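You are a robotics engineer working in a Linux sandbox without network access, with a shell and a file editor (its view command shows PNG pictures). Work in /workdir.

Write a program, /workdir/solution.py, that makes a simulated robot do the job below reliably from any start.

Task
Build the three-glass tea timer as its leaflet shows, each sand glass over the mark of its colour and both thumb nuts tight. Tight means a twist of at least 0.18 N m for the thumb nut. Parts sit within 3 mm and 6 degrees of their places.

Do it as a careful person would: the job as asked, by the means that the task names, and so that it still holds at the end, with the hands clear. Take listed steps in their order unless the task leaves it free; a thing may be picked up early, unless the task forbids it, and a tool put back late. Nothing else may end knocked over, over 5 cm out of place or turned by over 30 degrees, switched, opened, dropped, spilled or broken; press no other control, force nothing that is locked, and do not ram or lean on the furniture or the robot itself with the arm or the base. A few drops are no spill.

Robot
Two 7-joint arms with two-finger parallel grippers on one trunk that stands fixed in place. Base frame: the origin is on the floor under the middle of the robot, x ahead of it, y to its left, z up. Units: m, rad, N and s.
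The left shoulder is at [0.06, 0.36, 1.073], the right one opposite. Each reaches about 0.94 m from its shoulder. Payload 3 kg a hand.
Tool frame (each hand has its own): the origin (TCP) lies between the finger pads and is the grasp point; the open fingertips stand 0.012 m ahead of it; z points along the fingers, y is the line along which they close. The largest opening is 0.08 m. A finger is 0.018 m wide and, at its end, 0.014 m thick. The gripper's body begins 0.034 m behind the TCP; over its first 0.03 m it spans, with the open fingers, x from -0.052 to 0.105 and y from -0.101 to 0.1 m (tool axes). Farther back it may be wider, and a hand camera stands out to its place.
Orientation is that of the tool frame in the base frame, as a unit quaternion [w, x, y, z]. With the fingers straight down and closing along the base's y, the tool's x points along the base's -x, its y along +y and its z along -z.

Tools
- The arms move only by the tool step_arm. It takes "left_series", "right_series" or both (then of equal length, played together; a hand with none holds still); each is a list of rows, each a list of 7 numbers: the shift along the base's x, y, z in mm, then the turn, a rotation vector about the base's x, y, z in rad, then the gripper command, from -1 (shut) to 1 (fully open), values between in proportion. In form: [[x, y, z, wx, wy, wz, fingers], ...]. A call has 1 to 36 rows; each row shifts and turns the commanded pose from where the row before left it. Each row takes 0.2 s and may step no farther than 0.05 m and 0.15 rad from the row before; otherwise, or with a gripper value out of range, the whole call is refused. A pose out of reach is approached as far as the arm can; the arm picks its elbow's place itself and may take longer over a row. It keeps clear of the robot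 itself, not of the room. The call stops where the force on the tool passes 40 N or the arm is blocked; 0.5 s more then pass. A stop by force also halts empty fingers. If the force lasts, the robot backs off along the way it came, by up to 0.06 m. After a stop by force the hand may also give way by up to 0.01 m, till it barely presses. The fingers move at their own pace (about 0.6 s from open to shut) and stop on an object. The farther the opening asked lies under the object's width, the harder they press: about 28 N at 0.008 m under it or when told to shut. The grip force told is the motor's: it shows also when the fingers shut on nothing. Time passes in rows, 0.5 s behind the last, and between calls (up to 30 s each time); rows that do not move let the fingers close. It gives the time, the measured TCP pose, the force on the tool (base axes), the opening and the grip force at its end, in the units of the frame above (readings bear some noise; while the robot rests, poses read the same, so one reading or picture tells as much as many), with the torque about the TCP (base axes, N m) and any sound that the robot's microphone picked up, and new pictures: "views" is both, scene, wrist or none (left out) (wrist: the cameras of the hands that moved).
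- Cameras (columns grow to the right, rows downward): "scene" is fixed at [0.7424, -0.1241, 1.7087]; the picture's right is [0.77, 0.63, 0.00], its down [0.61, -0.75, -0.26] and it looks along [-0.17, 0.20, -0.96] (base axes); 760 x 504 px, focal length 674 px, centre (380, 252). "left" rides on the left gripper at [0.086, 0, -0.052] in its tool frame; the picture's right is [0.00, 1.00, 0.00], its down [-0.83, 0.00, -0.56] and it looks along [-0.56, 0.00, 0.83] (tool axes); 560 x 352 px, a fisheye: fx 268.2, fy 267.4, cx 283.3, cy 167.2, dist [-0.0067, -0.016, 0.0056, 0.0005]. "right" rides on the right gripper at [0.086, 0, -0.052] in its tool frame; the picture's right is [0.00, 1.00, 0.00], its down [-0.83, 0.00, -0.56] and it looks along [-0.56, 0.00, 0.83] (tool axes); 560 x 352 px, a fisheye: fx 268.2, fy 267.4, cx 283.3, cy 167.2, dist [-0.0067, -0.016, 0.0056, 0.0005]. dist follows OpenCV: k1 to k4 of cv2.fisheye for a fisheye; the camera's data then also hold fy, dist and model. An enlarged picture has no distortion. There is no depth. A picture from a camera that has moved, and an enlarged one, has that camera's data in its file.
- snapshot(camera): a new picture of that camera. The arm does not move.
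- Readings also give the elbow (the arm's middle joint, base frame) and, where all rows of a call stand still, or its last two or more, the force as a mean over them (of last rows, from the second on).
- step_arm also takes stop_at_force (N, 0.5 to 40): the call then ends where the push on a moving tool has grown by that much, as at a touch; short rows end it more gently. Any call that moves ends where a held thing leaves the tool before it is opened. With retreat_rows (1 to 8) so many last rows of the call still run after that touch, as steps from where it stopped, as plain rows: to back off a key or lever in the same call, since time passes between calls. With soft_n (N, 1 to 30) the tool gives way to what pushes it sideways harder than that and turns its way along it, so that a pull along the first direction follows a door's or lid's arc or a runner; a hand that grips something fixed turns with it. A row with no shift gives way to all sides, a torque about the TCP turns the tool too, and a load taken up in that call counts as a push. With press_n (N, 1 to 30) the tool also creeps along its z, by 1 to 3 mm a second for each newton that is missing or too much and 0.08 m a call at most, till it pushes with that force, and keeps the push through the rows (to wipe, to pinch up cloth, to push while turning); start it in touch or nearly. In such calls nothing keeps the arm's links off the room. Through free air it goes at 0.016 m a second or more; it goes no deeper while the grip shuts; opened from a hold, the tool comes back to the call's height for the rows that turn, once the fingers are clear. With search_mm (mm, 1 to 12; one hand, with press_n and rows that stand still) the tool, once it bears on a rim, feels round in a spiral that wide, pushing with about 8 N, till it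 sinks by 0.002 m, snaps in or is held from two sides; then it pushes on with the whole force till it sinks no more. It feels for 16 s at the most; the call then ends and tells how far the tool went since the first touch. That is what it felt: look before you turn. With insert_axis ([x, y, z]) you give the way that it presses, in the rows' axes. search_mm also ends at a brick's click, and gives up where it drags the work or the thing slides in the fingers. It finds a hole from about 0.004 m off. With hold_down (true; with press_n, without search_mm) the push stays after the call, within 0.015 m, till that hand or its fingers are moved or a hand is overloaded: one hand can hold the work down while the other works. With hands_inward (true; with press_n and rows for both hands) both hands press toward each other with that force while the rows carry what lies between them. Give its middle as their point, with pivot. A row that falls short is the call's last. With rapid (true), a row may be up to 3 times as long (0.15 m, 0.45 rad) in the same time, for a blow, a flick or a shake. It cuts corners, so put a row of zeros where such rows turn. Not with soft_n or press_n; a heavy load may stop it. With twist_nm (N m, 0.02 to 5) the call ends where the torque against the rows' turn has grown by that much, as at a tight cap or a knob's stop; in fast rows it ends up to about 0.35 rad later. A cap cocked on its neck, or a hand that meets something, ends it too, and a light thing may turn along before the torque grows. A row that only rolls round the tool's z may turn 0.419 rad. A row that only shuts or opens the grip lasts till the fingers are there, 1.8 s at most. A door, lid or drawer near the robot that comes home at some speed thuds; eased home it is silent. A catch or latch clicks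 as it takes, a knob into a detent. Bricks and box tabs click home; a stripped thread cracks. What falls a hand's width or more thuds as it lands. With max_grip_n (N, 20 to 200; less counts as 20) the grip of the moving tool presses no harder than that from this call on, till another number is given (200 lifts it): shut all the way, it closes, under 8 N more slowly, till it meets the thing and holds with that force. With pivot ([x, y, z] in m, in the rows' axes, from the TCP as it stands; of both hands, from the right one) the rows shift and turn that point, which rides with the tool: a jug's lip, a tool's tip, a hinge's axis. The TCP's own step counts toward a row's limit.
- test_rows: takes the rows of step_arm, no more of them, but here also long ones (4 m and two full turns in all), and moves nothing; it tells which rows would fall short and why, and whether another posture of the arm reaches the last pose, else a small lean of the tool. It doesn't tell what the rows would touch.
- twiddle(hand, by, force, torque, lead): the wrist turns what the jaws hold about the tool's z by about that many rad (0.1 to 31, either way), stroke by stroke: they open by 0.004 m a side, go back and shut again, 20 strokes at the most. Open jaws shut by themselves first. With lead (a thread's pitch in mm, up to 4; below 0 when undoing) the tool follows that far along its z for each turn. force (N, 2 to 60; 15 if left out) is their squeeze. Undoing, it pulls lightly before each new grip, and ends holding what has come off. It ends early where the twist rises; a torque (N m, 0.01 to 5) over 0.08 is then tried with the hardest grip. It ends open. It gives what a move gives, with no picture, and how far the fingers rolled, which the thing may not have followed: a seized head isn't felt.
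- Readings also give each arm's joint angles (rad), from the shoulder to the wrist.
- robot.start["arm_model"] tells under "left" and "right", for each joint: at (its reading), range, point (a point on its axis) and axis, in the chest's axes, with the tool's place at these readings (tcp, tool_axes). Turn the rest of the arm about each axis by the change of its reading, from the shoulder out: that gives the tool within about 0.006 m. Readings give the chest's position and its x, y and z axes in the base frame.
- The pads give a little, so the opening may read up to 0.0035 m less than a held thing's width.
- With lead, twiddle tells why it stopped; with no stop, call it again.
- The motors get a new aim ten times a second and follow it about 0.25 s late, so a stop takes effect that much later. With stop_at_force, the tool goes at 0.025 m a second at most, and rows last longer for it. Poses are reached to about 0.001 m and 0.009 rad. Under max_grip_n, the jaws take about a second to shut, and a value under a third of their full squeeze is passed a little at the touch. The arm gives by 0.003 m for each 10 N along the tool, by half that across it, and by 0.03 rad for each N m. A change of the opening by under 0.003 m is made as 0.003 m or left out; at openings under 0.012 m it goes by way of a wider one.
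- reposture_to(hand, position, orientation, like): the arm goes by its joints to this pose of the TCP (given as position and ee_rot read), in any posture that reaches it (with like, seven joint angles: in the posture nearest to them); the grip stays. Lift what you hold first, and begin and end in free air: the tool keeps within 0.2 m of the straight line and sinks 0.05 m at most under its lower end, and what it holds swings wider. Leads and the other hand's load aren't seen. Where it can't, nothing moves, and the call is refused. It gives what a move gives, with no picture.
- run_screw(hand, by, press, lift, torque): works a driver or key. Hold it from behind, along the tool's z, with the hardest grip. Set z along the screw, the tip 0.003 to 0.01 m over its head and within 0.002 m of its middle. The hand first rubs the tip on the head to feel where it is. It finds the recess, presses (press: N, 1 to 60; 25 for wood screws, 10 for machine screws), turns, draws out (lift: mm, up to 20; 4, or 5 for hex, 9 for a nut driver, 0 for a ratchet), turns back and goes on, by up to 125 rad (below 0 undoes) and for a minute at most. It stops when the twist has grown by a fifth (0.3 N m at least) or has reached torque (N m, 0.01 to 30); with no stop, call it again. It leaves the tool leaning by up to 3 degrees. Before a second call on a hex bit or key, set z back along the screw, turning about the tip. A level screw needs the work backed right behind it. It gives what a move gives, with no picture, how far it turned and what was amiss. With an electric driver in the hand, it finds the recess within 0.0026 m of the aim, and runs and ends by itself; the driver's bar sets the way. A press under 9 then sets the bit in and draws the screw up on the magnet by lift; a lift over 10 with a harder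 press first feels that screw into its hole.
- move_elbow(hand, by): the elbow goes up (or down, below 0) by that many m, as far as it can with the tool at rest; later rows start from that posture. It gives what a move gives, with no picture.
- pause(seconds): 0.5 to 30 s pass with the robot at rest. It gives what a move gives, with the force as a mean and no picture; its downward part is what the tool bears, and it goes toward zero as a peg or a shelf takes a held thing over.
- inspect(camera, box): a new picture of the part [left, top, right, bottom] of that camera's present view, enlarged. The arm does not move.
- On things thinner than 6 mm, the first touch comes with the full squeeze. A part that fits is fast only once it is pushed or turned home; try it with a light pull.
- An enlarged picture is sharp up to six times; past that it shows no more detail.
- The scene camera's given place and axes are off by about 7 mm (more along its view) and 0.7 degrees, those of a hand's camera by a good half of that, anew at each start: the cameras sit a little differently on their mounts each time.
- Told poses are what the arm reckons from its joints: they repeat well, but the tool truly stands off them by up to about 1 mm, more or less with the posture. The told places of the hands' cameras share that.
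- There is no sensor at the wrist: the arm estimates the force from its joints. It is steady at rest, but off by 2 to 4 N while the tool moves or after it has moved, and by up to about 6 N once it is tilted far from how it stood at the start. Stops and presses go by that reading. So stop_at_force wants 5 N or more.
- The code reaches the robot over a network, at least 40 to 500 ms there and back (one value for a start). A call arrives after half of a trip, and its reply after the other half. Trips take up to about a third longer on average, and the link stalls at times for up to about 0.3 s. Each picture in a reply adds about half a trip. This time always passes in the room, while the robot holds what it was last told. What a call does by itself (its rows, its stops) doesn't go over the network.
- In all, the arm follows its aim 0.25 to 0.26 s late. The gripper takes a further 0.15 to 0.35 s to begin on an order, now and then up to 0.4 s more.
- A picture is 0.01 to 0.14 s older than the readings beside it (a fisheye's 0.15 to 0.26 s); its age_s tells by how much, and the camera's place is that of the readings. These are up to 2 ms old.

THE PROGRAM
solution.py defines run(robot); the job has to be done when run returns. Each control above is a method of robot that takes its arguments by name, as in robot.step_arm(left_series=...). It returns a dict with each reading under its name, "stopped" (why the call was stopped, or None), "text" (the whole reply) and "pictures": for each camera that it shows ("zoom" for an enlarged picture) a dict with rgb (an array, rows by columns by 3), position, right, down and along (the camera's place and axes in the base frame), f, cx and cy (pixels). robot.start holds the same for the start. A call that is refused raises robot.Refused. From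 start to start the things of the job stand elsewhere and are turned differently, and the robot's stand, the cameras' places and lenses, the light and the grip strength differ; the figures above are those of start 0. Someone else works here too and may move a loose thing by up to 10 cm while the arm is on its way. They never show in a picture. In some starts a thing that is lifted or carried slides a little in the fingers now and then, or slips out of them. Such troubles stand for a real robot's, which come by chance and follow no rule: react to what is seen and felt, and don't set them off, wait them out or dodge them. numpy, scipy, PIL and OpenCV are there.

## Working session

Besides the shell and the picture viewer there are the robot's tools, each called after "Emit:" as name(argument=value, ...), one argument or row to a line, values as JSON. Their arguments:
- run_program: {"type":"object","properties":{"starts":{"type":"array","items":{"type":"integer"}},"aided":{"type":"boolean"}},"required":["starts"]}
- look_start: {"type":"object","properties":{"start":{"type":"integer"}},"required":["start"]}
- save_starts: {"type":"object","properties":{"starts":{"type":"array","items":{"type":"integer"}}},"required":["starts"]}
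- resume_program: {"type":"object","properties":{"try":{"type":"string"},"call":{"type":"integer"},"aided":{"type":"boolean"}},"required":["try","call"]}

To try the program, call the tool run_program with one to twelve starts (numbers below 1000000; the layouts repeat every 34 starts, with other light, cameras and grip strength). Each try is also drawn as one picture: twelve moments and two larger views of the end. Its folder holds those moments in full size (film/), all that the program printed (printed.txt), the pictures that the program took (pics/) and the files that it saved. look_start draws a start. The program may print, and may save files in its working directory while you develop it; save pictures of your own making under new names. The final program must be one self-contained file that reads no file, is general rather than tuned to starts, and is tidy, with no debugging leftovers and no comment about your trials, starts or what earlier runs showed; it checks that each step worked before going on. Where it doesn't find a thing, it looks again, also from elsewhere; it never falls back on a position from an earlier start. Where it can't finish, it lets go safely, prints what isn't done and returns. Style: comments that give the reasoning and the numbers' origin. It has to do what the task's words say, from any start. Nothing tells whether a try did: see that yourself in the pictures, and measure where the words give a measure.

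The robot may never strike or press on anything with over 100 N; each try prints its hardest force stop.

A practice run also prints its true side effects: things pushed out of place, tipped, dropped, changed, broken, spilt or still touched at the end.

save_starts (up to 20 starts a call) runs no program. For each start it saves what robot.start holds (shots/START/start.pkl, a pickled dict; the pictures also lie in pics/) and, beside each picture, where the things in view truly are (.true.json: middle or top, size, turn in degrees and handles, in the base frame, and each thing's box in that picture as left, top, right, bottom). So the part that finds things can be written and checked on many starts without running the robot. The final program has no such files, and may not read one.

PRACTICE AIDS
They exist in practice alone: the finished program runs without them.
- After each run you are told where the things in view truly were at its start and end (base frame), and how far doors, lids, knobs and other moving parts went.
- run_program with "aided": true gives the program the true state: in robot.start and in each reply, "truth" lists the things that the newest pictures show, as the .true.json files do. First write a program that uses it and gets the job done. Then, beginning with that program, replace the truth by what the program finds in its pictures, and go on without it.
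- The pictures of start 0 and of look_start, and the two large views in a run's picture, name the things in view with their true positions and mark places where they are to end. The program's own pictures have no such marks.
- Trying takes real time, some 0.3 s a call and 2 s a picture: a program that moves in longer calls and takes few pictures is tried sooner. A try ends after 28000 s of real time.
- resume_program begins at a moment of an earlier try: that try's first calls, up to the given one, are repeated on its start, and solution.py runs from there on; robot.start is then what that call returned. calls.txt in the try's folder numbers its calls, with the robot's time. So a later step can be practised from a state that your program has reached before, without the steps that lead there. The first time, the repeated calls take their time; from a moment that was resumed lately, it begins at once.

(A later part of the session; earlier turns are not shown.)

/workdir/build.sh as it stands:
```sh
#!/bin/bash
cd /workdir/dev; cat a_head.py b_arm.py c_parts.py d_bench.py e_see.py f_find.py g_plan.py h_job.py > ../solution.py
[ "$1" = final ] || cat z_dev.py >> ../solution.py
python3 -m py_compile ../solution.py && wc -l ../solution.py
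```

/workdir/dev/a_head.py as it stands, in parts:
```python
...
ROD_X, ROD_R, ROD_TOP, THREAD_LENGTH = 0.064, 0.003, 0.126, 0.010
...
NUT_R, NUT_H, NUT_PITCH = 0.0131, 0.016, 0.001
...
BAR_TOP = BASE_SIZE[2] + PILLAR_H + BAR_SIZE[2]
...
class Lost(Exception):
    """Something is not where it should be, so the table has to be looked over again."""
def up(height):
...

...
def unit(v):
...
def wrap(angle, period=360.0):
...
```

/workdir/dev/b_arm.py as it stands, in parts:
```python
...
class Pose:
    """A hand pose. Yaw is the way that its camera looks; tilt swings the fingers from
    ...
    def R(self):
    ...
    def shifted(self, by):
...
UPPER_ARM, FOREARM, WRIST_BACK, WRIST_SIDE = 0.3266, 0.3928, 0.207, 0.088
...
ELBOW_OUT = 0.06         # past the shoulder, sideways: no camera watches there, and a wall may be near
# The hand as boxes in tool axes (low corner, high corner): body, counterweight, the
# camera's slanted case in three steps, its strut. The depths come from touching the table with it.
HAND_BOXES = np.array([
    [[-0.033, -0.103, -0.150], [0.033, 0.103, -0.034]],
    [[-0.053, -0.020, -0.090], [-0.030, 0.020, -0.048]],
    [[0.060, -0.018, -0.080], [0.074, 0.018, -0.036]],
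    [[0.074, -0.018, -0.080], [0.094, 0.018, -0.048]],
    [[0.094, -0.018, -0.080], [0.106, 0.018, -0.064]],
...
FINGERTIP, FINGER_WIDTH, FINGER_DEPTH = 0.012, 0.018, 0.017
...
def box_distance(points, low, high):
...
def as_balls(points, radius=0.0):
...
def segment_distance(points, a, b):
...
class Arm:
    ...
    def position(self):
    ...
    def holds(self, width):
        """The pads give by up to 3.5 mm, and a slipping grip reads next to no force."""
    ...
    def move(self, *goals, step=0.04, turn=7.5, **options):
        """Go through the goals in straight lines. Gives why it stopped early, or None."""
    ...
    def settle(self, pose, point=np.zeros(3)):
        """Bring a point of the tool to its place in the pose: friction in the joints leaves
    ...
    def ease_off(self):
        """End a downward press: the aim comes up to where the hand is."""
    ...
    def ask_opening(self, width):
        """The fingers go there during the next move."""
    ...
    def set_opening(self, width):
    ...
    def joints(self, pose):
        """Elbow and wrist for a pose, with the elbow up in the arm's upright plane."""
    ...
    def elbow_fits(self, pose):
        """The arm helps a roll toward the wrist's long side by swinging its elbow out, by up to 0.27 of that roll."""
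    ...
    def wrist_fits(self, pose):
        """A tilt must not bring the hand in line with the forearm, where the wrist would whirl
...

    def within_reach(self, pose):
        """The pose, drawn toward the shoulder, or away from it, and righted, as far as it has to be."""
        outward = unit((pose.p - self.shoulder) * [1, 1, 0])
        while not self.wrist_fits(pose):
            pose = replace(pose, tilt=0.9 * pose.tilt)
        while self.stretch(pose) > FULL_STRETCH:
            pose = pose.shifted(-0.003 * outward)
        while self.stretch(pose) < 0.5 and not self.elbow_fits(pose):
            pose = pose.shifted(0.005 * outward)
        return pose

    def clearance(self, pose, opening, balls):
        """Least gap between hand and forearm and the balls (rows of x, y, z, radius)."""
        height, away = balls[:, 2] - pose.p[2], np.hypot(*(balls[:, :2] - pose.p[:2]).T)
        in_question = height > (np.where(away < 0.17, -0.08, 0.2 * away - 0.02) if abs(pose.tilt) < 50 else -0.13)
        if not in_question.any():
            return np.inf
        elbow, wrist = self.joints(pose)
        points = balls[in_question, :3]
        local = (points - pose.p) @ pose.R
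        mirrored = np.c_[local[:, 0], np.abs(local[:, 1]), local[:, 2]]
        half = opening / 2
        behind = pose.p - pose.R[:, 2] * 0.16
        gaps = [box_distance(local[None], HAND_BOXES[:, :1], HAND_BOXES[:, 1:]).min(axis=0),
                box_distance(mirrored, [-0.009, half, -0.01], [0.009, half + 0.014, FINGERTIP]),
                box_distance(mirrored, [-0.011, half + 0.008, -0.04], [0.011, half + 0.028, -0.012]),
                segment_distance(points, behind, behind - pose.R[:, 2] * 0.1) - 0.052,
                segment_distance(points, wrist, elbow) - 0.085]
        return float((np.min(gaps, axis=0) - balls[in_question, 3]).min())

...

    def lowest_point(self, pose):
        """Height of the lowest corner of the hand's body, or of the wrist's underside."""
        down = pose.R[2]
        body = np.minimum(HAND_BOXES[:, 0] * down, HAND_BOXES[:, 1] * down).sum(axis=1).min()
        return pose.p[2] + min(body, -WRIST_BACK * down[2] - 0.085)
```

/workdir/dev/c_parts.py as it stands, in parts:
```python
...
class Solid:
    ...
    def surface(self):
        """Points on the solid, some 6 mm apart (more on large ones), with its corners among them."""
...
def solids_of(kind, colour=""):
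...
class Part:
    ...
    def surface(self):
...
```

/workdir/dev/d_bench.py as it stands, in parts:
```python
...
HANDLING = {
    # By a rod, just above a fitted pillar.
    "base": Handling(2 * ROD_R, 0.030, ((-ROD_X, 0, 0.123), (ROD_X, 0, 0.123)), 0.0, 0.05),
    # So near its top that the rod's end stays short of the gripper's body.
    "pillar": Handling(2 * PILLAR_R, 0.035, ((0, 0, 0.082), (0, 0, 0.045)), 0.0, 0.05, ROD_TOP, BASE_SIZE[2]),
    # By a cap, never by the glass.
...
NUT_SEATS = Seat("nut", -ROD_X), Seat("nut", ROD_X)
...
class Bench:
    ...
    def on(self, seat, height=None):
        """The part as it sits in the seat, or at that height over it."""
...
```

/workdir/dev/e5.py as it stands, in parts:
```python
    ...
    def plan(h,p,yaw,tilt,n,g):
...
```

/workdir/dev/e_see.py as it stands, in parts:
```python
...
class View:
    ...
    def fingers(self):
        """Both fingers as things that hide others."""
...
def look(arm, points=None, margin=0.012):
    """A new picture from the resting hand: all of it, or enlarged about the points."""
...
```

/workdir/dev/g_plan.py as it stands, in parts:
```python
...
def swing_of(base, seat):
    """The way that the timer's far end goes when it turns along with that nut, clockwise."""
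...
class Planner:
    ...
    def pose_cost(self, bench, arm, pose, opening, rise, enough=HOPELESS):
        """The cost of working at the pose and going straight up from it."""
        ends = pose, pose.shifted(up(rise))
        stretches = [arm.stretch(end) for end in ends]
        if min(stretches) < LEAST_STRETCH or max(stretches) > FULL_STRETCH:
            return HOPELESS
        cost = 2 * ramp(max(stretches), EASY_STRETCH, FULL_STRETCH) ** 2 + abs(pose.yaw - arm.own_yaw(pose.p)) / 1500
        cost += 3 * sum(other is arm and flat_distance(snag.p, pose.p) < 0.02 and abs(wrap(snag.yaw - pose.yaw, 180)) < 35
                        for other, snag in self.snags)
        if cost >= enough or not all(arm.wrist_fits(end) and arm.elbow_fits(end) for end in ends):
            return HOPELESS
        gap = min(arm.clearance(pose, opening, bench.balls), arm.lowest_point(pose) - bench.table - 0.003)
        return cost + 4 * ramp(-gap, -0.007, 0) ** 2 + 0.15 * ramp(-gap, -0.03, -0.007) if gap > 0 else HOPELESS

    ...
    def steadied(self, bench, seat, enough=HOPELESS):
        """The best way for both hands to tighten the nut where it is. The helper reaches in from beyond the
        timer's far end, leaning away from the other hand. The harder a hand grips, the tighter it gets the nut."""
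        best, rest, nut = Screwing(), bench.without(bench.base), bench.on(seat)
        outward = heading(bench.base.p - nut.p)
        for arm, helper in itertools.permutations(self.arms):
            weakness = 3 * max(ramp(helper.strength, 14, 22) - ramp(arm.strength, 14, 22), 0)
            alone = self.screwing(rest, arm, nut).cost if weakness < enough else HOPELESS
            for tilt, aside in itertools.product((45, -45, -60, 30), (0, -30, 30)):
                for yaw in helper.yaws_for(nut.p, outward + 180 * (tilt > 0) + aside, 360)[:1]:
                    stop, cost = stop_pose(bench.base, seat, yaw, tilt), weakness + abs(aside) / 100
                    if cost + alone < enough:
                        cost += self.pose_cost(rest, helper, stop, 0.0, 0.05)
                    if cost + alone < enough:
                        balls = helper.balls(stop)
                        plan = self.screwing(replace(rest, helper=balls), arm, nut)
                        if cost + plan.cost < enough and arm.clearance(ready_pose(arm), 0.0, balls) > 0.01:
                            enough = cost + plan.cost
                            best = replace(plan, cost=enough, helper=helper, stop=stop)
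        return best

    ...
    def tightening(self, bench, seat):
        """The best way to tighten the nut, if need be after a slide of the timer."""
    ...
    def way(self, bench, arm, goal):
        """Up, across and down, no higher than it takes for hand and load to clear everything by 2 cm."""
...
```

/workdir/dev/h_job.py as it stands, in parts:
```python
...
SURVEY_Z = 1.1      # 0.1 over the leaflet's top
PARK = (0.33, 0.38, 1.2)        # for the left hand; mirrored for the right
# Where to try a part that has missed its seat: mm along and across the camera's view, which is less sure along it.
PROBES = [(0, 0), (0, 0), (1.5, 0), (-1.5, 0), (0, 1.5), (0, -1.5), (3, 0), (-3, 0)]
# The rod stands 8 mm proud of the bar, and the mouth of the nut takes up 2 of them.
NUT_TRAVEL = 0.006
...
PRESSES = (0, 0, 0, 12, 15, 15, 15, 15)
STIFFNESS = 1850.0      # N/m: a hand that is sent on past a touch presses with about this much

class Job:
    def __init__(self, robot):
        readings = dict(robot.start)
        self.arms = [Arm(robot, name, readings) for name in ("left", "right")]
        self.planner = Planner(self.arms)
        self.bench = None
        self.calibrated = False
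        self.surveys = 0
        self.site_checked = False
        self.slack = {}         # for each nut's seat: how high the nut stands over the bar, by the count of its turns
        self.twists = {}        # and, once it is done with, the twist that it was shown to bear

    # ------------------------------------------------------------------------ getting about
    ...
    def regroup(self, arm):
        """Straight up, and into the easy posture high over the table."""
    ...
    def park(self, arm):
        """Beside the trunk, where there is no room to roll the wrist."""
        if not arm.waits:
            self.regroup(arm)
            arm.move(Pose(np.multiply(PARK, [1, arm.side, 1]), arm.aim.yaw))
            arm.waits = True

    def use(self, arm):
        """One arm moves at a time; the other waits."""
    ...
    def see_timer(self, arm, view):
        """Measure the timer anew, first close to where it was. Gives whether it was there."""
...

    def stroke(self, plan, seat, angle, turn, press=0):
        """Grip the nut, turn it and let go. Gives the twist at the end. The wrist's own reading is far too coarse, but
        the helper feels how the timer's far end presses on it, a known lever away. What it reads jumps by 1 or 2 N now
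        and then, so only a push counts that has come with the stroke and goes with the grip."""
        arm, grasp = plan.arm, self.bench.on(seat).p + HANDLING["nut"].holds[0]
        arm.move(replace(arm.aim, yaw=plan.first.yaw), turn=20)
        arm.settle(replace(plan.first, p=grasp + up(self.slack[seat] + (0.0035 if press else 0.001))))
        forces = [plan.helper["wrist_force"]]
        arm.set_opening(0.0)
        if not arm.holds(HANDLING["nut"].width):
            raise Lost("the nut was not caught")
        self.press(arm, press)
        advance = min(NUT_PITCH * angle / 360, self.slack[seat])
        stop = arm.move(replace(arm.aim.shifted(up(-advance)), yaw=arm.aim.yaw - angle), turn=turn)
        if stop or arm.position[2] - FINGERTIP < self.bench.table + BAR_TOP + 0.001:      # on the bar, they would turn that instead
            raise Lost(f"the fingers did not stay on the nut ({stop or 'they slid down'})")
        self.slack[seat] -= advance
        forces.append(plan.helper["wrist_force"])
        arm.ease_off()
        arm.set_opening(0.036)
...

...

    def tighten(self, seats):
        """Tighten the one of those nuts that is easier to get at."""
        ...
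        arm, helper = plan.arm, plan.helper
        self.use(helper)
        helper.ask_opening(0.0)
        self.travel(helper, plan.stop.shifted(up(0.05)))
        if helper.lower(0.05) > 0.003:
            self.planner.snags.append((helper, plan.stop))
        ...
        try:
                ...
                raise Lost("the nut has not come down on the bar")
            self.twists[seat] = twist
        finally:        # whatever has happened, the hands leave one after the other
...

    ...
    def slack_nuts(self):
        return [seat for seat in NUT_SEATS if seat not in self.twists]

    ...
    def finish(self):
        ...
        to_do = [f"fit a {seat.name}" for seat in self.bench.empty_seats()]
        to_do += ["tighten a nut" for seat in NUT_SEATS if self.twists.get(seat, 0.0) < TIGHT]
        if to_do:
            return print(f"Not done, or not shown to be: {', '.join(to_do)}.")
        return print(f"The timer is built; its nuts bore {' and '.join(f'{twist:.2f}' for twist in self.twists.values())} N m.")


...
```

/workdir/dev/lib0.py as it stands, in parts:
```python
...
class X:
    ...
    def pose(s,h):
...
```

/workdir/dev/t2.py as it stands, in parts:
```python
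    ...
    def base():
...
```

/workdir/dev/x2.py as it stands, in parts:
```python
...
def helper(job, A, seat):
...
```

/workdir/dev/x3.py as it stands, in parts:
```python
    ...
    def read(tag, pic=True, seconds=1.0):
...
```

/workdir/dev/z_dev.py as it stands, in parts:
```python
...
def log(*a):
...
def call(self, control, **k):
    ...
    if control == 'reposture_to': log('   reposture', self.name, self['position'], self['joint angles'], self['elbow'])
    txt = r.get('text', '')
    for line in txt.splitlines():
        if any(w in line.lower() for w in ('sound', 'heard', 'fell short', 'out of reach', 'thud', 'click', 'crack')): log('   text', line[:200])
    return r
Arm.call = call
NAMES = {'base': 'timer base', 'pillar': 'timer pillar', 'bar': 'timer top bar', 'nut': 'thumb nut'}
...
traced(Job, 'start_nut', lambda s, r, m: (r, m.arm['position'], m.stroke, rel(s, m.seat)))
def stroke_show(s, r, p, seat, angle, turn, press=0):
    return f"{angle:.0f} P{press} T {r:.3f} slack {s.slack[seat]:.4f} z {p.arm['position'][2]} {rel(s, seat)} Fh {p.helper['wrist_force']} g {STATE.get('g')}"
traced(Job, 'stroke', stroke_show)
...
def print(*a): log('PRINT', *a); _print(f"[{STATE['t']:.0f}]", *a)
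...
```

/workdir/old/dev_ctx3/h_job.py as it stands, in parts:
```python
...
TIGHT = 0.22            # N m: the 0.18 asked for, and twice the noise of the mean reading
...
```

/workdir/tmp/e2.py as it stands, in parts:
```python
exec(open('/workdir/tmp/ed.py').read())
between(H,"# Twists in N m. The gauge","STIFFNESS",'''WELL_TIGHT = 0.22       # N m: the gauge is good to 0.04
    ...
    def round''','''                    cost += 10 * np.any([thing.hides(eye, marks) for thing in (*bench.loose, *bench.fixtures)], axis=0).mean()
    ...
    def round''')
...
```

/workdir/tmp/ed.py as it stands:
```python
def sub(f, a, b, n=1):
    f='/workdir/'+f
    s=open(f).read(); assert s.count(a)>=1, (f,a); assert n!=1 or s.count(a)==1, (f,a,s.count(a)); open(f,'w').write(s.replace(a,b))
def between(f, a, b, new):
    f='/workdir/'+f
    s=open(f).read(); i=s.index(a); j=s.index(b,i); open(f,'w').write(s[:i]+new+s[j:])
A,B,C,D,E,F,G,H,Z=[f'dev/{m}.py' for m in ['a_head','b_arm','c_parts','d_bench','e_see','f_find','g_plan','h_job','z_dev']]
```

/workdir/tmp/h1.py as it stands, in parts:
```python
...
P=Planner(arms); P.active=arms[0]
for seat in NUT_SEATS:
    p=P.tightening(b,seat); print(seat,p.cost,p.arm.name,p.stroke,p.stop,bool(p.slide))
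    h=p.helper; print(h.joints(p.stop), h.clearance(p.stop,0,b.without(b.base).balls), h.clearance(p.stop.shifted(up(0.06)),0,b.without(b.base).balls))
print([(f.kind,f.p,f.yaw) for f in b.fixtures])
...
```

```bash
cd /workdir; python3 - <<'E'
import pickle,glob
last=None
for f in sorted(glob.glob('runs/023_start19/fit*.pkl')):
    T=[t['centre'] for t in pickle.load(open(f,'rb'))['truth'] if 'leaf' in t['name'] and t['centre'][0]<0.95]
    if T and T!=last: print(f,T); last=T
E
grep -n -E "^\[[0-9]+ #[0-9]+\] (>|PRINT)|stop |fit0?(3[0-9]|4[0-9]) " runs/023_start19/log.txt | cut -c1-200 | head -70
```

```text
runs/023_start19/fit001.pkl [[0.645, 0.333, 0.863]]
runs/023_start19/fit035.pkl [[0.65, 0.34, 0.863]]
1:[0 #0] > take_stock 
20:[103 #59] > pick left base [0.6736 0.0893 0.729 ] lean 0 -> (array([ 0.62 , -0.024,  0.729]), 0) tilt 0>0 yaw -32>30 cost 0.0
25:[152 #69] > put_down left base [0.6736 0.0893 0.729 ] lean 0 -> (array([ 0.62 , -0.024,  0.729]), 0) tilt 0>0 yaw -32>30 cost 0.0
26:[157 #71]    stop left [0.6529, -0.0802, 0.8523] [3.4, 3.1, 2.3] stopped in row 7 (left hand): the force on the tool changed by as much
27:[160 #73]    stop left [0.6523, -0.0802, 0.8524] [2.7, 1.7, 2.1] stopped in row 2 (left hand): the force on the tool changed by as much
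29:[163 #75] > pick right pillar [ 0.7807 -0.0838  0.786 ] lean 0 -> Seat(kind='pillar', x=-0.064, colour='') tilt 0>0 yaw 15>30 cost 0.4
35:[193 #90] > fit_in 
41:[212 #101]    stop right [0.6523, -0.0804, 0.8291] [0.4, -2.0, 2.3] stopped in row 21 (right hand): the force on the tool changed by as mu
42:[214 #103]    stop right [0.6518, -0.0797, 0.8288] [-0.5, -0.2, 0.2] stopped in row 1 (right hand): the force on the tool changed by as muc
46:[219 #107] > pick right pillar [ 0.8502 -0.0796  0.786 ] lean 0 -> Seat(kind='pillar', x=0.064, colour='') tilt 20>20 yaw 15>16 cost 1.0
51:[236 #118] > fit_in 
57:[257 #129]    stop right [0.5874, 0.0307, 0.8301] [0.3, -1.6, -1.0] stopped in row 21 (right hand): the force on the tool changed by as mu
64:[281 #141] > pick right red glass [ 0.4694 -0.0818  0.7865] lean 0 -> Seat(kind='glass', x=-0.032, colour='red') tilt 0>0 yaw 30>-29 cost 0.2
69:[294 #149] > fit_in 
78:[319 #164] > pick right yellow glass [ 0.4033 -0.0796  0.7865] lean 0 -> Seat(kind='glass', x=0.0, colour='yellow') tilt 0>0 yaw 45>106 cost 0.2
83:[336 #175] > fit_in 
89:[358 #186]    stop right [0.6189, -0.0236, 0.8304] [0.7, -1.9, 3.0] stopped in row 1 (right hand): the force on the tool changed by as muc
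90:[360 #188]    stop right [0.6186, -0.0236, 0.8304] [0.7, -2.2, 2.1] stopped in row 1 (right hand): the force on the tool changed by as muc
94:[364 #192] > pick right green glass [ 0.5356 -0.0845  0.7865] lean 0 -> Seat(kind='glass', x=0.032, colour='green') tilt 0>0 yaw 30>106 cost 0.2
99:[382 #203] > fit_in 
105:[402 #214]    stop right [0.6035, 0.0033, 0.831] [0.3, -0.5, 0.6] stopped in row 1 (right hand): the force on the tool changed by as muc
109:[409 #220] > pick right bar [0.4523 0.111  0.75  ] lean 0 -> Seat(kind='bar', x=0.0, colour='') tilt 0>0 yaw -18>120 cost 0.3
114:[432 #231] > fit_in 
115:[438 #234]    fit30 see_load bar 0.80 d [ 0.5  0.1 -0.6] r [-0.1 -0.   0.1] err [-0.9  0.6 -0.9] -0.2
116:[438 #234]    fit31 see_timer base 0.82 d [-0.4 -0.3 -0.4] r [0.  0.  0.4] err [-0.9 -0.8 -0.4] 0.8
120:[451 #242]    stop right [0.6202, -0.0246, 0.8462] [0.8, -1.5, 1.5] stopped in row 4 (right hand): the force on the tool changed by as muc
122:[458 #248]    fit32 see_timer base 0.89 d [ 0.9 -0.1 -0. ] r [ 0.  0. -0.] err [-0.   0.2 -0.4] -0.2
123:[458 #248]    fit33 see_seated bar 0.88 d [-0.   0.1 -0.3] r [0.3 0.1 0. ] err [-1.   0.3 -0.7] -0.2
124:[458 #248] > pick left nut [0.8418 0.0412 0.737 ] lean 0 -> (array([0.608, 0.132, 0.737]), 0) tilt -33>-33 yaw -210>75 cost 3.1
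126:[483 #255]    fit34 pick nut 0.90 d [ 3.  -0.1  0.1] r [0. 0. 0.] err [ 1.8  0.1 -0.8]
130:[495 #263] > put_down left nut [0.8418 0.0412 0.737 ] lean 0 -> (array([0.608, 0.132, 0.737]), 0) tilt -33>-33 yaw -210>75 cost 3.1
132:[521 #269]    stop left [0.6043, 0.133, 0.7452] [0.7, 1.1, 3.3] stopped in row 7 (left hand): the force on the tool passed its limit a
133:[524 #271]    stop left [0.6056, 0.1324, 0.745] [0.3, 2.3, 5.2] stopped in row 2 (left hand): the force on the tool changed by as much
135:[527 #273] > pick right nut [ 0.7171 -0.0407  0.737 ] lean 0 -> Seat(kind='nut', x=-0.064, colour='') tilt 0>0 yaw 180>205 cost 1.6
137:[546 #280]    fit35 pick nut 0.93 d [ 0.2 -1.   0.1] r [0. 0. 0.] err [-0.7  0.3 -0.9]
141:[558 #288] > fit_in 
142:[563 #291]    fit36 see_load nut 0.58 d [ 0.2 -0.1  1.1] r [-0.  0.  0.] err [-0.8  0.1  0.6]
143:[563 #291]    fit37 see_timer base 0.85 d [-0.6  0.  -0.3] r [0.  0.  0.1] err [-0.7  0.2 -0.7] -0.1
146:[572 #298]    stop right [0.6529, -0.0792, 0.8691] [1.6, -2.5, 2.7] stopped in row 5 (right hand): the force on the tool changed by as muc
147:[575 #300]    stop right [0.6526, -0.0789, 0.8689] [1.6, -2.2, 0.3] stopped in row 6 (right hand): the force on the tool changed by as muc
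149:[587 #305]    fit38 start_nut base 0.85 d [-4.8  0.2  2.9] r [-0.1  1.9  0.9] err [-1.5  0.7 -0.9] 0.8 tilt 2
150:[594 #310]    fit39 see_timer base 0.78 d [ 0.6 -0.8 -0.2] r [0. 0. 1.] err [-1.1  0.4 -1. ] 0.9
151:[594 #310]    fit40 see_seated nut 0.89 d [-0.3 -0.4  2.9] r [ 0.1  0.  -0. ] err [-0.5 -0.4 -0.1]
154:[594 #310] > pick right nut [0.608 0.132 0.737] lean 0 -> Seat(kind='nut', x=0.064, colour='') tilt 0>0 yaw 45>216 cost 0.2
155:[600 #313]    fit41 pick nut 0.90 d [-2.7  0.5  0. ] r [0. 0. 0.] err [-0.7 -0.5 -0.9]
159:[613 #321] > fit_in 
160:[621 #324]    fit42 see_load nut 0.60 d [ 0.3 -0.1  0.9] r [-0.1  0.1  0. ] err [-0.2 -0.8 -0.1]
161:[621 #324]    fit43 see_timer base 0.82 d [ 0.4 -0.2  0. ] r [ 0.   0.  -0.3] err [-0.7  0.2 -0.9] 0.5
164:[627 #328]    stop right [0.5874, 0.0299, 0.8692] [0.8, -2.5, 1.3] stopped in row 5 (right hand): the force on the tool changed by as muc
165:[630 #330]    stop right [0.5877, 0.0299, 0.8692] [0.5, -1.2, 1.8] stopped in row 5 (right hand): the force on the tool changed by as muc
167:[642 #335]    fit44 start_nut base 0.77 d [ 5.3 -0.2  2.8] r [ 0.1 -1.9  0.3] err [-0.1  0.1 -1.1] 0.8 tilt 2
168:[649 #340]    fit45 see_timer base 0.70 d [-0.1  1.4  0.2] r [0.  0.  0.3] err [ 0.2  0.6 -0.7] 0.9
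169:[649 #340]    fit46 see_seated nut 0.90 d [ 0.4 -0.1  2.4] r [-0.1  0.  -0. ] err [-0.2 -0.1 -0.3]
172:[649 #340] > tighten [Seat(kind='nut', x=-0.064, colour=''), Seat(kind='nut', x=0.064, colour='')]
174:[668 #346]    fit47 see_timer base 0.67 d [ 0.6 -0.  -0.5] r [ 0.   0.  -0.5] err [ 0.8  0.6 -1.3] 0.4
175:[668 #346]    fit48 see_seated nut 0.93 d [0.4 0.1 2.5] r [-0.3  0.1 -0. ] err [ 0.9  0.4 -0.8]
178:[672 #348] > screw_home ('left cost 0.3 first [0.5864 0.03   0.8628] 58 stroke 270 stop [ 0.6242 -0.1048  0.8521] 122 45', 0.064)
193:[774 #403]    fit49 see_timer base 0.84 d [-2.3 -1.1  0.5] r [ 0.   0.  -2.8] err [ 0.5 -0.5 -0.8] 0.6
201:[818 #430]    stop left [0.5912, 0.0273, 0.8641] [1.7, 2.7, 1.1] stopped in row 17 (left hand): the held thing left the tool; the comma
203:[830 #435] PRINT Looking again: the fingers did not stay on the nut (stopped in row 17 (left hand): the held thing left the tool; the commanded pose is now the measured one).
204:[830 #435] > take_stock 
211:[870 #460] > tighten [Seat(kind='nut', x=-0.064, colour=''), Seat(kind='nut', x=0.064, colour='')]
218:[918 #472] > screw_home ('left cost 0.3 first [0.6125 0.0242 0.8625] 59 stroke 270 stop [ 0.6249 -0.1152  0.8519] 111 45', 0.064)
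221:[929 #478]    stop left [0.6136, 0.0265, 0.8643] [-0.4, 2.1, 2.3] stopped in row 20 (left hand): the force on the tool passed its limit 
223:[940 #483] PRINT Looking again: the fingers did not stay on the nut (stopped in row 20 (left hand): the force on the tool passed its limit at 40 N (the readings are from after the stop); the comma
224:[940 #483] > take_stock 
230:[981 #508] > tighten [Seat(kind='nut', x=-0.064, colour=''), Seat(kind='nut', x=0.064, colour='')]
237:[1020 #520] > screw_home ('left cost 0.3 first [0.6211 0.0205 0.8623] 59 stroke 270 stop [ 0.6224 -0.1195  0.8517] 107 45', 0.064)
243:[1047 #537]    stop left [0.6287, 0.0187, 0.8644] [2.9, 2.4, 2.3] stopped in row 18 (left hand): the held thing left the tool; the comma
245:[1059 #542] PRINT Looking again: the fingers did not stay on the nut (stopped in row 18 (left hand): the held thing left the tool; the commanded pose is now the measured one).
```

```bash
cd /workdir; cat > tmp/e1.py <<'E'
exec(open('/workdir/tmp/ed.py').read())
# --- arm model
sub(B, '''# The hand as boxes in tool axes''', '''PARK = np.array([0.33, 0.38, 1.2])      # where the left hand waits; mirrored for the right
# The hand as boxes in tool axes''')
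sub(H, '''PARK = (0.33, 0.38, 1.2)        # for the left hand; mirrored for the right
''', '')
sub(H, 'Pose(np.multiply(PARK, [1, arm.side, 1]), arm.aim.yaw)', 'Pose(PARK * [1, arm.side, 1], arm.aim.yaw)')
sub(B, '''    def within_reach(self, pose):''', '''    def crowds_other(self, pose):
        """Whether hand or wrist come within two half hands (0.22) of the other arm where it waits, seen from above."""
        points = np.array([pose.p, pose.p - WRIST_BACK * pose.R[:, 2], self.joints(pose)[1]]) * [1, -self.side, 0]
        return segment_distance(points, self.shoulder * [1, self.side, 0], PARK * [1, 1, 0]).min() < 0.22

    def forearm(self, pose):
        """The ends of a rod, 0.09 in radius, round the forearm: at the wrist it bulges toward the other arm."""
        elbow, wrist = self.joints(pose)
        return elbow, wrist - self.side * 0.035 * unit(np.cross(wrist - elbow, pose.R[:, 2]))

    def within_reach(self, pose):''')
between(B, '''        """Least gap between hand and forearm and the balls''', '''    def lowest_point''', '''        """Least gap between the arm and the balls (rows of x, y, z, radius). The arm picks its elbow's
        place itself, so a gap at the forearm counts for only a third."""
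        height, away = balls[:, 2] - pose.p[2], np.hypot(*(balls[:, :2] - pose.p[:2]).T)
        in_question = height > (np.where(away < 0.17, -0.08, 0.2 * away - 0.02) if abs(pose.tilt) < 50 else -0.13)
        if not in_question.any():
            return np.inf
        points, radii = balls[in_question, :3], balls[in_question, 3]
        local = (points - pose.p) @ pose.R
        mirrored = np.c_[local[:, 0], np.abs(local[:, 1]), local[:, 2]]
        half = opening / 2
        behind = pose.p - pose.R[:, 2] * 0.16
        hand = [box_distance(local[None], HAND_BOXES[:, :1], HAND_BOXES[:, 1:]).min(axis=0),
                box_distance(mirrored, [-0.009, half, -0.01], [0.009, half + 0.014, FINGERTIP]),
                box_distance(mirrored, [-0.011, half + 0.008, -0.04], [0.011, half + 0.028, -0.012]),
                segment_distance(points, behind, behind - pose.R[:, 2] * 0.1) - 0.052]
        forearm = segment_distance(points, *self.forearm(pose)) - 0.09
        return float(min((hand - radii).min(), (forearm - radii).min() / 3))

    def balls(self, pose):
        """The same shape as balls, for the other arm to keep clear of, with 12 mm to spare round the hand."""
        hand = pose.p + np.vstack([solid.surface[::3] for solid in solids_of("hand")]) @ pose.R.T
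        behind = pose.p - np.outer(np.linspace(0.16, 0.26, 4), pose.R[:, 2])
        return np.vstack([as_balls(hand, 0.012), as_balls(behind, 0.06), as_balls(np.linspace(*self.forearm(pose), 9), 0.09)])

''')
sub(G, 'if cost >= enough or not all(arm.wrist_fits(end) and arm.elbow_fits(end) for end in ends):',
       'if cost >= enough or arm.crowds_other(pose) or not all(arm.wrist_fits(end) and arm.elbow_fits(end) for end in ends):')
# --- nuts
between(H, '''# The rod stands 8 mm proud''', '''STIFFNESS =''', '''# The rod stands 8 mm proud of the bar, and the mouth of the nut takes up nearly 2 of them.
NUT_TRAVEL = 0.0061
WELL_TIGHT = 0.22       # N m: the gauge is good to 0.04
FRICTION_ARM = 0.009    # the fingers slip on the nut at 0.01 N m, or a little less, for each N of grip or press
# A nut that slips rolls along a pad, 7 mm in a stroke this long; from 9 mm on it would roll out of the fingers.
SHORT_STROKE = 30
# How hard (N) the hand presses down in each short stroke: a weak hand gets the nut tight only if it presses too.
# Three strokes do as a rule, and four more where the thread has caught late; the rest are for the gauge.
PRESSES = (0,) * 5 + (12,) * 2 + (15,) * 7
''')
sub(H, '''        self.twists = {}        # and, once it is done with, the twist that it was shown to bear
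''', '''        self.twists = {seat: [] for seat in NUT_SEATS}      # and the twist that it bore, each time that it was tightened
''')
between(H, '''    def stroke(self, plan, seat, angle, turn, press=0):''', '''    def tighten(self, seats):''', '''    def stroke(self, plan, seat, yaw, angle, press=0):
        """Grip the nut, turn it and let go. Gives the twist at the end. The wrist's own reading is far too coarse, but
        the helper feels how the timer's far end presses on it, a known lever away. What it reads jumps by 1 or 2 N now
        and then, so only a push counts that has come with the stroke and goes with the grip, and that the grip can give."""
        arm, how = plan.arm, HANDLING["nut"]
        self.see_timer(arm, look(arm))
        grasp = Pose(self.bench.on(seat).p + how.holds[0] + up(self.slack[seat] + (0.0035 if press else 0.001)), yaw)
        arm.move(replace(grasp, yaw=arm.aim.yaw))
        arm.move(grasp, turn=20)
        arm.settle(grasp)
        forces = [plan.helper["wrist_force"]]
        arm.set_opening(0.0)
        if not arm.holds(how.width):
            raise Lost("the nut was not caught")
        most = FRICTION_ARM * (arm["grip_force"] + press)
        self.press(arm, press)
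        advance = min(NUT_PITCH * angle / 360, self.slack[seat])
        stop = arm.move(replace(arm.aim.shifted(up(-advance)), yaw=arm.aim.yaw - angle), turn=15 if advance else 5)
        self.slack[seat] -= advance
        if stop or arm.position[2] - FINGERTIP < self.bench.table + BAR_TOP + 0.001:      # on the bar, they turn that instead
            most = self.slack[seat] = 0.0
        forces.append(plan.helper["wrist_force"])
        arm.ease_off()
        arm.set_opening(0.036)
        before, during, after = np.array([*forces, plan.helper["wrist_force"]]) @ swing_of(self.bench.base, seat)
        return min(2 * ROD_X * (during - max(before, after)), most)

    def screw_home(self, plan, seat):
        """Long strokes while the nut runs free, then short ones; its twist grows by 0.005 N m a degree. For those the
        fingers close across the timer, as it pushes back that way. Gives the second highest twist: one may be a fluke."""
        while self.slack[seat] > NUT_PITCH / 36:
            self.stroke(plan, seat, plan.first.yaw, min(plan.stroke, 360 * self.slack[seat] / NUT_PITCH))
        self.slack[seat], twists = 0.0, [0.0, 0.0]
        for press in PRESSES:
            if twists[-2] < WELL_TIGHT:
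                yaws = plan.first.yaw - np.arange(0, plan.stroke - SHORT_STROKE + 1, 5)
                yaw = min(yaws, key=lambda yaw: abs(wrap(yaw - SHORT_STROKE / 2 - self.bench.base.yaw, 180)) // 10)
                twists = sorted([*twists, self.stroke(plan, seat, yaw, SHORT_STROKE, press)])
        return twists[-2]

''')
sub(H, '''        self.use(helper)
        helper.ask_opening(0.0)
''', '''        self.use(helper)
        helper.ask_opening(0.0)
        self.regroup(helper)        # from any other posture, its elbow may swing far out as the hand leans over
''')
sub(H, 'self.twists[seat] = twist', 'self.twists[seat].append(twist)')
sub(H, '''        return [seat for seat in NUT_SEATS if seat not in self.twists]''',
       '''        """Those that are not shown to be tight, and have not had three tries."""
        return [seat for seat, twists in self.twists.items() if max(twists, default=0.0) < TIGHT and len(twists) < 3]''')
sub(H, '''        to_do += ["tighten a nut" for seat in NUT_SEATS if self.twists.get(seat, 0.0) < TIGHT]''',
       '''        twists = [max(twists, default=0.0) for twists in self.twists.values()]
        to_do += ["tighten a nut" for twist in twists if twist < TIGHT]''')
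sub(H, "for twist in self.twists.values())} N m", "for twist in twists)} N m")
# --- dev
sub(Z, 'def stroke_show(s, r, p, seat, angle, turn, press=0):\n    return f"{angle:.0f}', 'def stroke_show(s, r, p, seat, yaw, angle, press=0):\n    return f"{angle:.0f}')
sub(Z, '''    txt = r.get('text', '')
''', '''    txt = r.get('text', '')
    out = self.side * (self['elbow'][1] - self.shoulder[1])
    if out > 0.045 and self['elbow'][0] > 0.05 and out > STATE.get('out', 0) + 0.01: log('   elbow', self.name, self['elbow'], self['position'], round(self.aim.yaw), round(self.aim.tilt))
    STATE['out'] = out
''')
sub(Z, "'thud', 'click', 'crack')", "'thud', 'click', 'crack', 'leant')")
E
python3 tmp/e1.py && ./build.sh && grep -n "twists" dev/h_job.py | cut -c1-150; (python3 tmp/p2.py 25 25 > tmp/p2_a.txt 2>&1 &) ; timeout 570 python3 tmp/p2.py 15 25 > tmp/p2_b.txt 2>&1; cat tmp/p2_a.txt
```

```text
2299 ../solution.py
33:        self.twists = {seat: [] for seat in NUT_SEATS}      # and the twist that it bore, each time that it was tightened
414:        self.slack[seat], twists = 0.0, [0.0, 0.0]
416:            if twists[-2] < WELL_TIGHT:
419:                twists = sorted([*twists, self.stroke(plan, seat, yaw, SHORT_STROKE, press)])
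420:        return twists[-2]
451:            self.twists[seat].append(twist)
463:        return [seat for seat, twists in self.twists.items() if max(twists, default=0.0) < TIGHT and len(twists) < 3]
520:        twists = [max(twists, default=0.0) for twists in self.twists.values()]
521:        to_do += ["tighten a nut" for twist in twists if twist < TIGHT]
524:        return print(f"The timer is built; its nuts bore {' and '.join(f'{twist:.2f}' for twist in twists)} N m.")
 0 2s lpi lpi/12 lgl lgl lgl lba lnu lnu | r:0.3w270t45 | l:0.3w255t45  0s
 1 12s lba>(0.64,0.10,90) lpi lpi/12:0.8 lgl lgl lgl lba lnu lnu | l:0.4w210t45 | r:0.4w270t45  0s
 2 6s lpi lpi lgl lgl lgl lba lnu lnu>/-12:2.2 lnu | l:0.3w270t-60 | r:1.5w105t30  1s
 3 4s lpi lpi/12:0.7 lgl lgl lgl lba/-12@23:1.5 lnu rnu | l:1.0w150t-60 | [l 80,-40,0]l:2.0w210t45  5s
 4 2s rpi/20:1.1 rpi/-38:1.5 rgl rgl rgl rba rnu rnu | l:0.6w255t45 | r:1.5w105t30  1s
 5 4s lpi lpi/12:0.7 lgl lgl lgl lba rnu:1.1 lnu>/12:2.6 lnu | r:0.4w270t45 | l:0.4w195t45  0s
 6 81s lpi lpi/20:1.0 lgl lgl lgl lba lnu rnu>/-33:3.1 rnu | [r 0,0,30]r:1.5w270t45 | [r 0,0,60]l:1.8w180t45  12s
 7 3s lpi lpi/20:1.2 lgl lgl lgl lba lnu lnu | l:1.3w195t45 | [l 0,0,-60]r:1.6w270t45  3s
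 8 86s lba>(0.51,0.05,0) lpi lpi/12 lgl lgl lgl lba rnu lnu | l:0.7w225t-60 | [l 40,40,0]l:1.7w255t45  4s
 9 77s lpi lpi lgl lgl lgl lba lnu rnu>/20:2.7 rnu | [r 0,0,60]r:1.7w270t45 | [r 0,0,60]l:1.8w195t45  11s
10 1s rpi rpi rgl rgl rgl rba rnu lnu | l:0.3w270t45 | r:0.6w270t45  0s
11 38s lba>(0.62,0.06,120) lpi rpi rgl rgl rgl rba/-20@22:1.7 rnu lnu>/28:5.3 lnu | l:0.5w210t45 | [r 0,0,-60]r:1.8w270t45  6s
12 58s lba>(0.57,-0.07,90) lpi lpi lgl lgl lgl lba rnu>/12:2.5 lnu lnu | l:0.3w270t45 | r:0.4w195t45  0s
13 2s rpi rpi/20:0.9 rgl rgl rgl rba rnu:0.9 lnu | l:0.3w270t45 | r:0.6w270t45  0s
14 75s lpi/20:0.9 rpi/12:0.9 lgl lgl lgl lba rnu>/-38:4.8 lnu:1.1 lnu | [l 0,0,-60]l:1.7w255t45 | [l -40,-80,0]r:1.9w270t45  10s
```

```bash
cd /workdir; python3 - <<'E'
exec(open('/workdir/tmp/ed.py').read())
sub(H,'key=lambda yaw: abs(wrap(yaw - SHORT_STROKE / 2 - self.bench.base.yaw, 180)) // 10)','key=lambda yaw: round(abs(wrap(yaw - SHORT_STROKE / 2 - self.bench.base.yaw, 180))))')
E
./build.sh; sleep 420; tail -n +16 tmp/p2_a.txt; echo; cat tmp/p2_b.txt | cut -d'|' -f2- | cat -n
```

```text
2299 ../solution.py
15 27s lba>(0.58,0.12,90) lpi lpi lgl lgl lgl lba rnu:2.2 rnu | l:0.5w180t45 | r:0.7w270t-60  0s
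16 81s lba>(0.54,0.25,150) lpi/12:0.9 lpi/-33:1.2 lgl lgl lgl lba lnu:0.8 lnu | l:1.1w135t45 | [r -40,-40,-120]r:2.6w270t-60  19s
17 55s lba>(0.55,0.11,150) lpi rpi rgl rgl rgl rba rnu>/-38:4.0 lnu rnu | l:0.6w180t45 | [l 0,0,30]l:1.6w225t45  2s
18 36s lpi/12:0.8 lpi/-33:1.7 lgl lgl lgl lba rnu:1.2 lnu | [l 0,0,-60]l:1.7w240t-60 | r:1.6w105t30  9s
19 26s lba>(0.58,0.00,0) rpi rpi/20:1.1 rgl rgl rgl rba rnu lnu>/28:5.0 lnu | l:0.7w270t45 | [l 0,0,-60]r:1.9w270t45  6s
20 10s rpi rpi/20:1.0 rgl rgl rgl rba rnu:0.8 rnu>/20:2.5 rnu | l:0.3w270t45 | r:0.4w240t45  0s
21 34s lba>(0.61,0.04,60) lpi/20:1.1 lpi/-44:3.1 lgl lgl lgl lba rnu rnu:1.1 | r:0.3w270t45 | [r 0,0,30]l:1.6w240t45  2s
22 84s lba>(0.73,0.05,120) rpi/-28:1.5 rpi/-44:2.7 lgl lgl lgl lba lnu rnu:0.9 | l:0.4w270t45 | [l 0,-40,-30]r:1.8w270t45  4s

     1	 r:0.3w270t45 | [l 0,0,150]r:2.1w270t45  14s
     2	 r:0.4w270t45 | [l -80,0,120]r:2.5w270t45  17s
     3	 r:1.5w105t30 | [r -40,40,90]r:2.2w240t45  9s
     4	 [r 40,-40,30]r:1.9w270t45 | [r 0,0,180]r:2.3w270t45  25s
     5	 r:1.5w105t30 | [r 0,0,120]r:2.0w270t45  9s
     6	 r:0.4w270t45 | l:3.1w195t45  8s
```

```bash
cd /workdir; pkill -f p2.py; python3 - <<'E'
exec(open('/workdir/tmp/ed.py').read())
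sub(G,'itertools.product((45, -45, -60, 30), (0, -30, 30))','itertools.product((45, -45, -60), (0, -30, 30))')
sub(G,'''        for seat in NUT_SEATS:
            cost += self.tightening(bench, seat).cost if cost < enough else 0.0
''','''        for seat in NUT_SEATS:      # a slide of the whole timer seldom costs more than 2.5
            cost += min(self.steadied(bench, seat, 2.5).cost, 2.5) if cost < enough else 0.0
''')
E
./build.sh; (python3 tmp/p2.py 25 25 > tmp/p2_a.txt 2>&1 &) ; (python3 tmp/p2.py 15 25 > tmp/p2_b.txt 2>&1 &); sleep 575; cat tmp/p2_a.txt
```

```text
2299 ../solution.py
 0 1s lpi lpi/12 lgl lgl lgl lba lnu lnu | r:0.3w270t45 | l:0.3w255t45  0s
 1 6s lba>(0.64,0.10,90) lpi lpi/12:0.8 lgl lgl lgl lba lnu lnu | l:0.4w210t45 | r:0.4w270t45  0s
 2 5s lpi lpi lgl lgl lgl lba lnu lnu>/-12:2.2 lnu | l:0.3w270t-60 | [l 40,40,-30]r:1.8w270t45  4s
 3 1s lpi lpi/12:0.7 lgl lgl lgl lba/-12@23:1.5 lnu rnu | l:1.0w150t-60 | [l 80,-40,0]l:2.0w210t45  5s
 4 2s rpi/20:1.1 rpi/-38:1.5 rgl rgl rgl rba rnu rnu | l:0.6w255t45 | [l 0,0,-60]r:1.7w270t45  3s
 5 5s lpi lpi/12:0.7 lgl lgl lgl lba rnu:1.1 lnu>/12:2.6 lnu | r:0.4w270t45 | l:0.4w195t45  0s
 6 68s lpi lpi/20:1.0 lgl lgl lgl lba lnu rnu>/-33:3.1 rnu | [r 0,0,30]r:1.5w270t45 | [r 0,0,60]l:1.8w180t45  10s
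 7 1s lpi lpi/20:1.2 lgl lgl lgl lba lnu lnu | l:1.3w195t45 | [l 0,0,-60]r:1.6w270t45  2s
 8 71s lba>(0.51,0.05,0) lpi lpi/12 lgl lgl lgl lba rnu lnu | l:0.7w225t-60 | [l 40,40,0]l:1.7w255t45  3s
 9 63s lpi lpi lgl lgl lgl lba lnu rnu>/20:2.7 rnu | [r 0,0,60]r:1.7w270t45 | [r 0,0,60]l:1.8w195t45  9s
10 1s rpi rpi rgl rgl rgl rba rnu lnu | l:0.3w270t45 | r:0.6w270t45  0s
11 20s lba>(0.61,0.04,90) lpi rpi rgl rgl rgl rba/-20@22:1.7 lnu>/20:7.2 lnu lnu | l:0.4w240t45 | r:0.4w270t45  0s
12 54s lba>(0.57,-0.07,90) lpi lpi lgl lgl lgl lba rnu>/12:2.5 lnu lnu | l:0.3w270t45 | r:0.4w195t45  0s
13 2s rpi rpi/20:0.9 rgl rgl rgl rba rnu:0.9 lnu | l:0.3w270t45 | r:0.6w270t45  0s
14 43s lpi/20:0.9 rpi/12:0.9 lgl lgl lgl lba rnu>/-38:4.8 lnu:1.1 lnu | [l 0,0,-60]l:1.7w255t45 | [l -40,-80,0]r:1.9w270t45  7s
15 13s lba>(0.58,0.12,90) lpi lpi lgl lgl lgl lba rnu:2.2 rnu | l:0.5w180t45 | r:0.7w270t-60  0s
16 35s lba>(0.49,0.23,150) lpi/20:0.9 lpi/-33:1.2 lgl lgl lgl lba lnu:1.0 lnu | l:0.8w135t45 | [l 120,-120,-60]r:2.7w270t45  13s
17 32s lba>(0.55,0.11,150) lpi rpi rgl rgl rgl rba rnu>/-38:4.0 lnu rnu | l:0.6w180t45 | [l 0,0,30]l:1.6w225t45  1s
18 27s lba>(0.57,0.01,120) lpi/12:0.8 lpi/-33:1.7 lgl lgl lgl lba rnu:1.2 lnu:0.7 | l:0.4w240t45 | r:0.7w270t45  0s
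```

```bash
cd /workdir; sleep 400; tail -n +20 tmp/p2_a.txt; echo;  cat tmp/p2_b.txt | sed 's/ .*nu |/ |/'
```

```text
19 25s lba>(0.58,0.00,0) rpi rpi/20:1.1 rgl rgl rgl rba rnu lnu>/28:5.0 lnu | l:0.7w270t45 | [l 0,0,-60]r:1.9w270t45  5s
20 9s rpi rpi/20:1.0 rgl rgl rgl rba rnu:0.8 rnu>/20:2.5 rnu | l:0.3w270t45 | r:0.4w240t45  0s
21 27s lba>(0.61,0.04,60) lpi/20:1.1 lpi/-44:3.1 lgl lgl lgl lba rnu rnu:1.1 | r:0.3w270t45 | [r 0,0,30]l:1.6w240t45  2s
22 53s lba>(0.73,0.05,120) rpi/-28:1.5 rpi/-44:2.7 lgl lgl lgl lba lnu rnu:0.9 | l:0.4w270t45 | [l 0,-40,-30]r:1.8w270t45  4s
23 72s lpi lpi/12:0.7 lgl lgl lgl lba/-44@45:3.3 rnu rnu>/-28:2.6 rnu | r:0.3w270t-60 | [r 80,-40,90]l:2.5w180t45  12s
24 6s lpi lpi/12 lgl X | [l 0,0,-60]l:1.6w270t45 | r:0.6w270t45  4s
25 2s lpi lpi/12:0.9 lgl lgl lgl lba rnu rnu | r:0.4w270t45 | [l 0,0,30]l:1.7w195t45  2s
26 5s lpi lpi lgl lgl lgl lba lnu>/20:2.4 lnu lnu | l:0.4w225t45 | r:0.4w270t45  0s
27 1s rpi rpi rgl rgl rgl rba lnu:1.2 rnu | l:0.5w195t45 | [r 0,0,-60]r:1.8w270t45  3s
28 1s lpi lpi lgl lgl lgl lba rnu>:1.9 lnu lnu | l:0.3w270t45 | [l -40,-40,0]r:1.7w270t45  1s
29 2s lpi/12:0.7 lpi/-38:1.3 lgl lgl lgl lba rnu rnu:0.7 | r:0.3w270t45 | l:0.4w210t45  0s
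30 2s lpi/12:0.8 rpi/20:1.2 rgl rgl rgl rba lnu rnu | l:0.4w225t45 | [r 0,0,-60]r:1.8w270t45  3s
31 41s rpi rpi/12 rgl rgl rgl rba rnu rnu>/28:5.4 rnu | l:0.5w210t45 | [l 0,-40,-60]r:1.9w270t45  10s
32 11s rpi/20:1.1 lpi/-38:5.1 lgl lgl lgl lba lnu lnu | l:0.4w225t-60 | r:0.6w270t45  0s

 | r:0.3w270t45 | [l 0,0,150]r:2.1w270t45  11s
 | r:0.4w270t45 | [l -80,0,120]r:2.5w270t45  14s
 | [l 40,40,-30]r:1.8w270t45 | [r -40,0,150]r:2.4w255t45  10s
 | [r 40,-40,30]r:1.9w270t45 | [r 0,0,180]r:2.3w270t45  20s
 | [l 0,0,-60]r:1.7w270t45 | [l -40,0,150]r:2.4w270t45  14s
 | r:0.4w270t45 | l:3.1w195t45  7s
 | [r 0,0,30]r:1.5w270t45 | [l 0,-40,-120]r:2.2w270t45  19s
 | [l 0,0,-60]r:1.6w270t45 | [l 0,0,120]r:2.0w270t45  7s
 8 80s lpi lpi/12:0.7 lgl lgl lgl lba lnu:1.9 rnu:2.9 | r:0.3w270t45 | [l 0,0,150]r:2.1w270t45  22s
 | [r 0,0,60]r:1.7w270t45 | [l 0,0,180]r:2.4w270t45  17s
10 | r:0.6w270t45 | [l -40,0,120]r:2.2w255t45  14s
11 | [r 0,0,60]r:1.7w270t45 | [l 0,0,-150]r:2.2w270t45  12s
12 | r:0.4w195t45 | l:2.9w270t45  4s
13 | r:0.6w270t45 | [l -40,0,120]r:2.2w255t45  13s
14 | [l -40,-80,-60]r:2.2w270t45 | [l -40,0,150]r:2.4w270t45  20s
15 | r:0.3w270t-60 | [l 40,0,-120]r:2.2w270t45  12s
16 | [l -40,-40,60]r:2.2w270t-60 | [l 80,-120,-120]r:2.8w270t45  22s
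17 | r:0.4w255t45 | [l 0,0,150]r:2.3w270t45  22s
```

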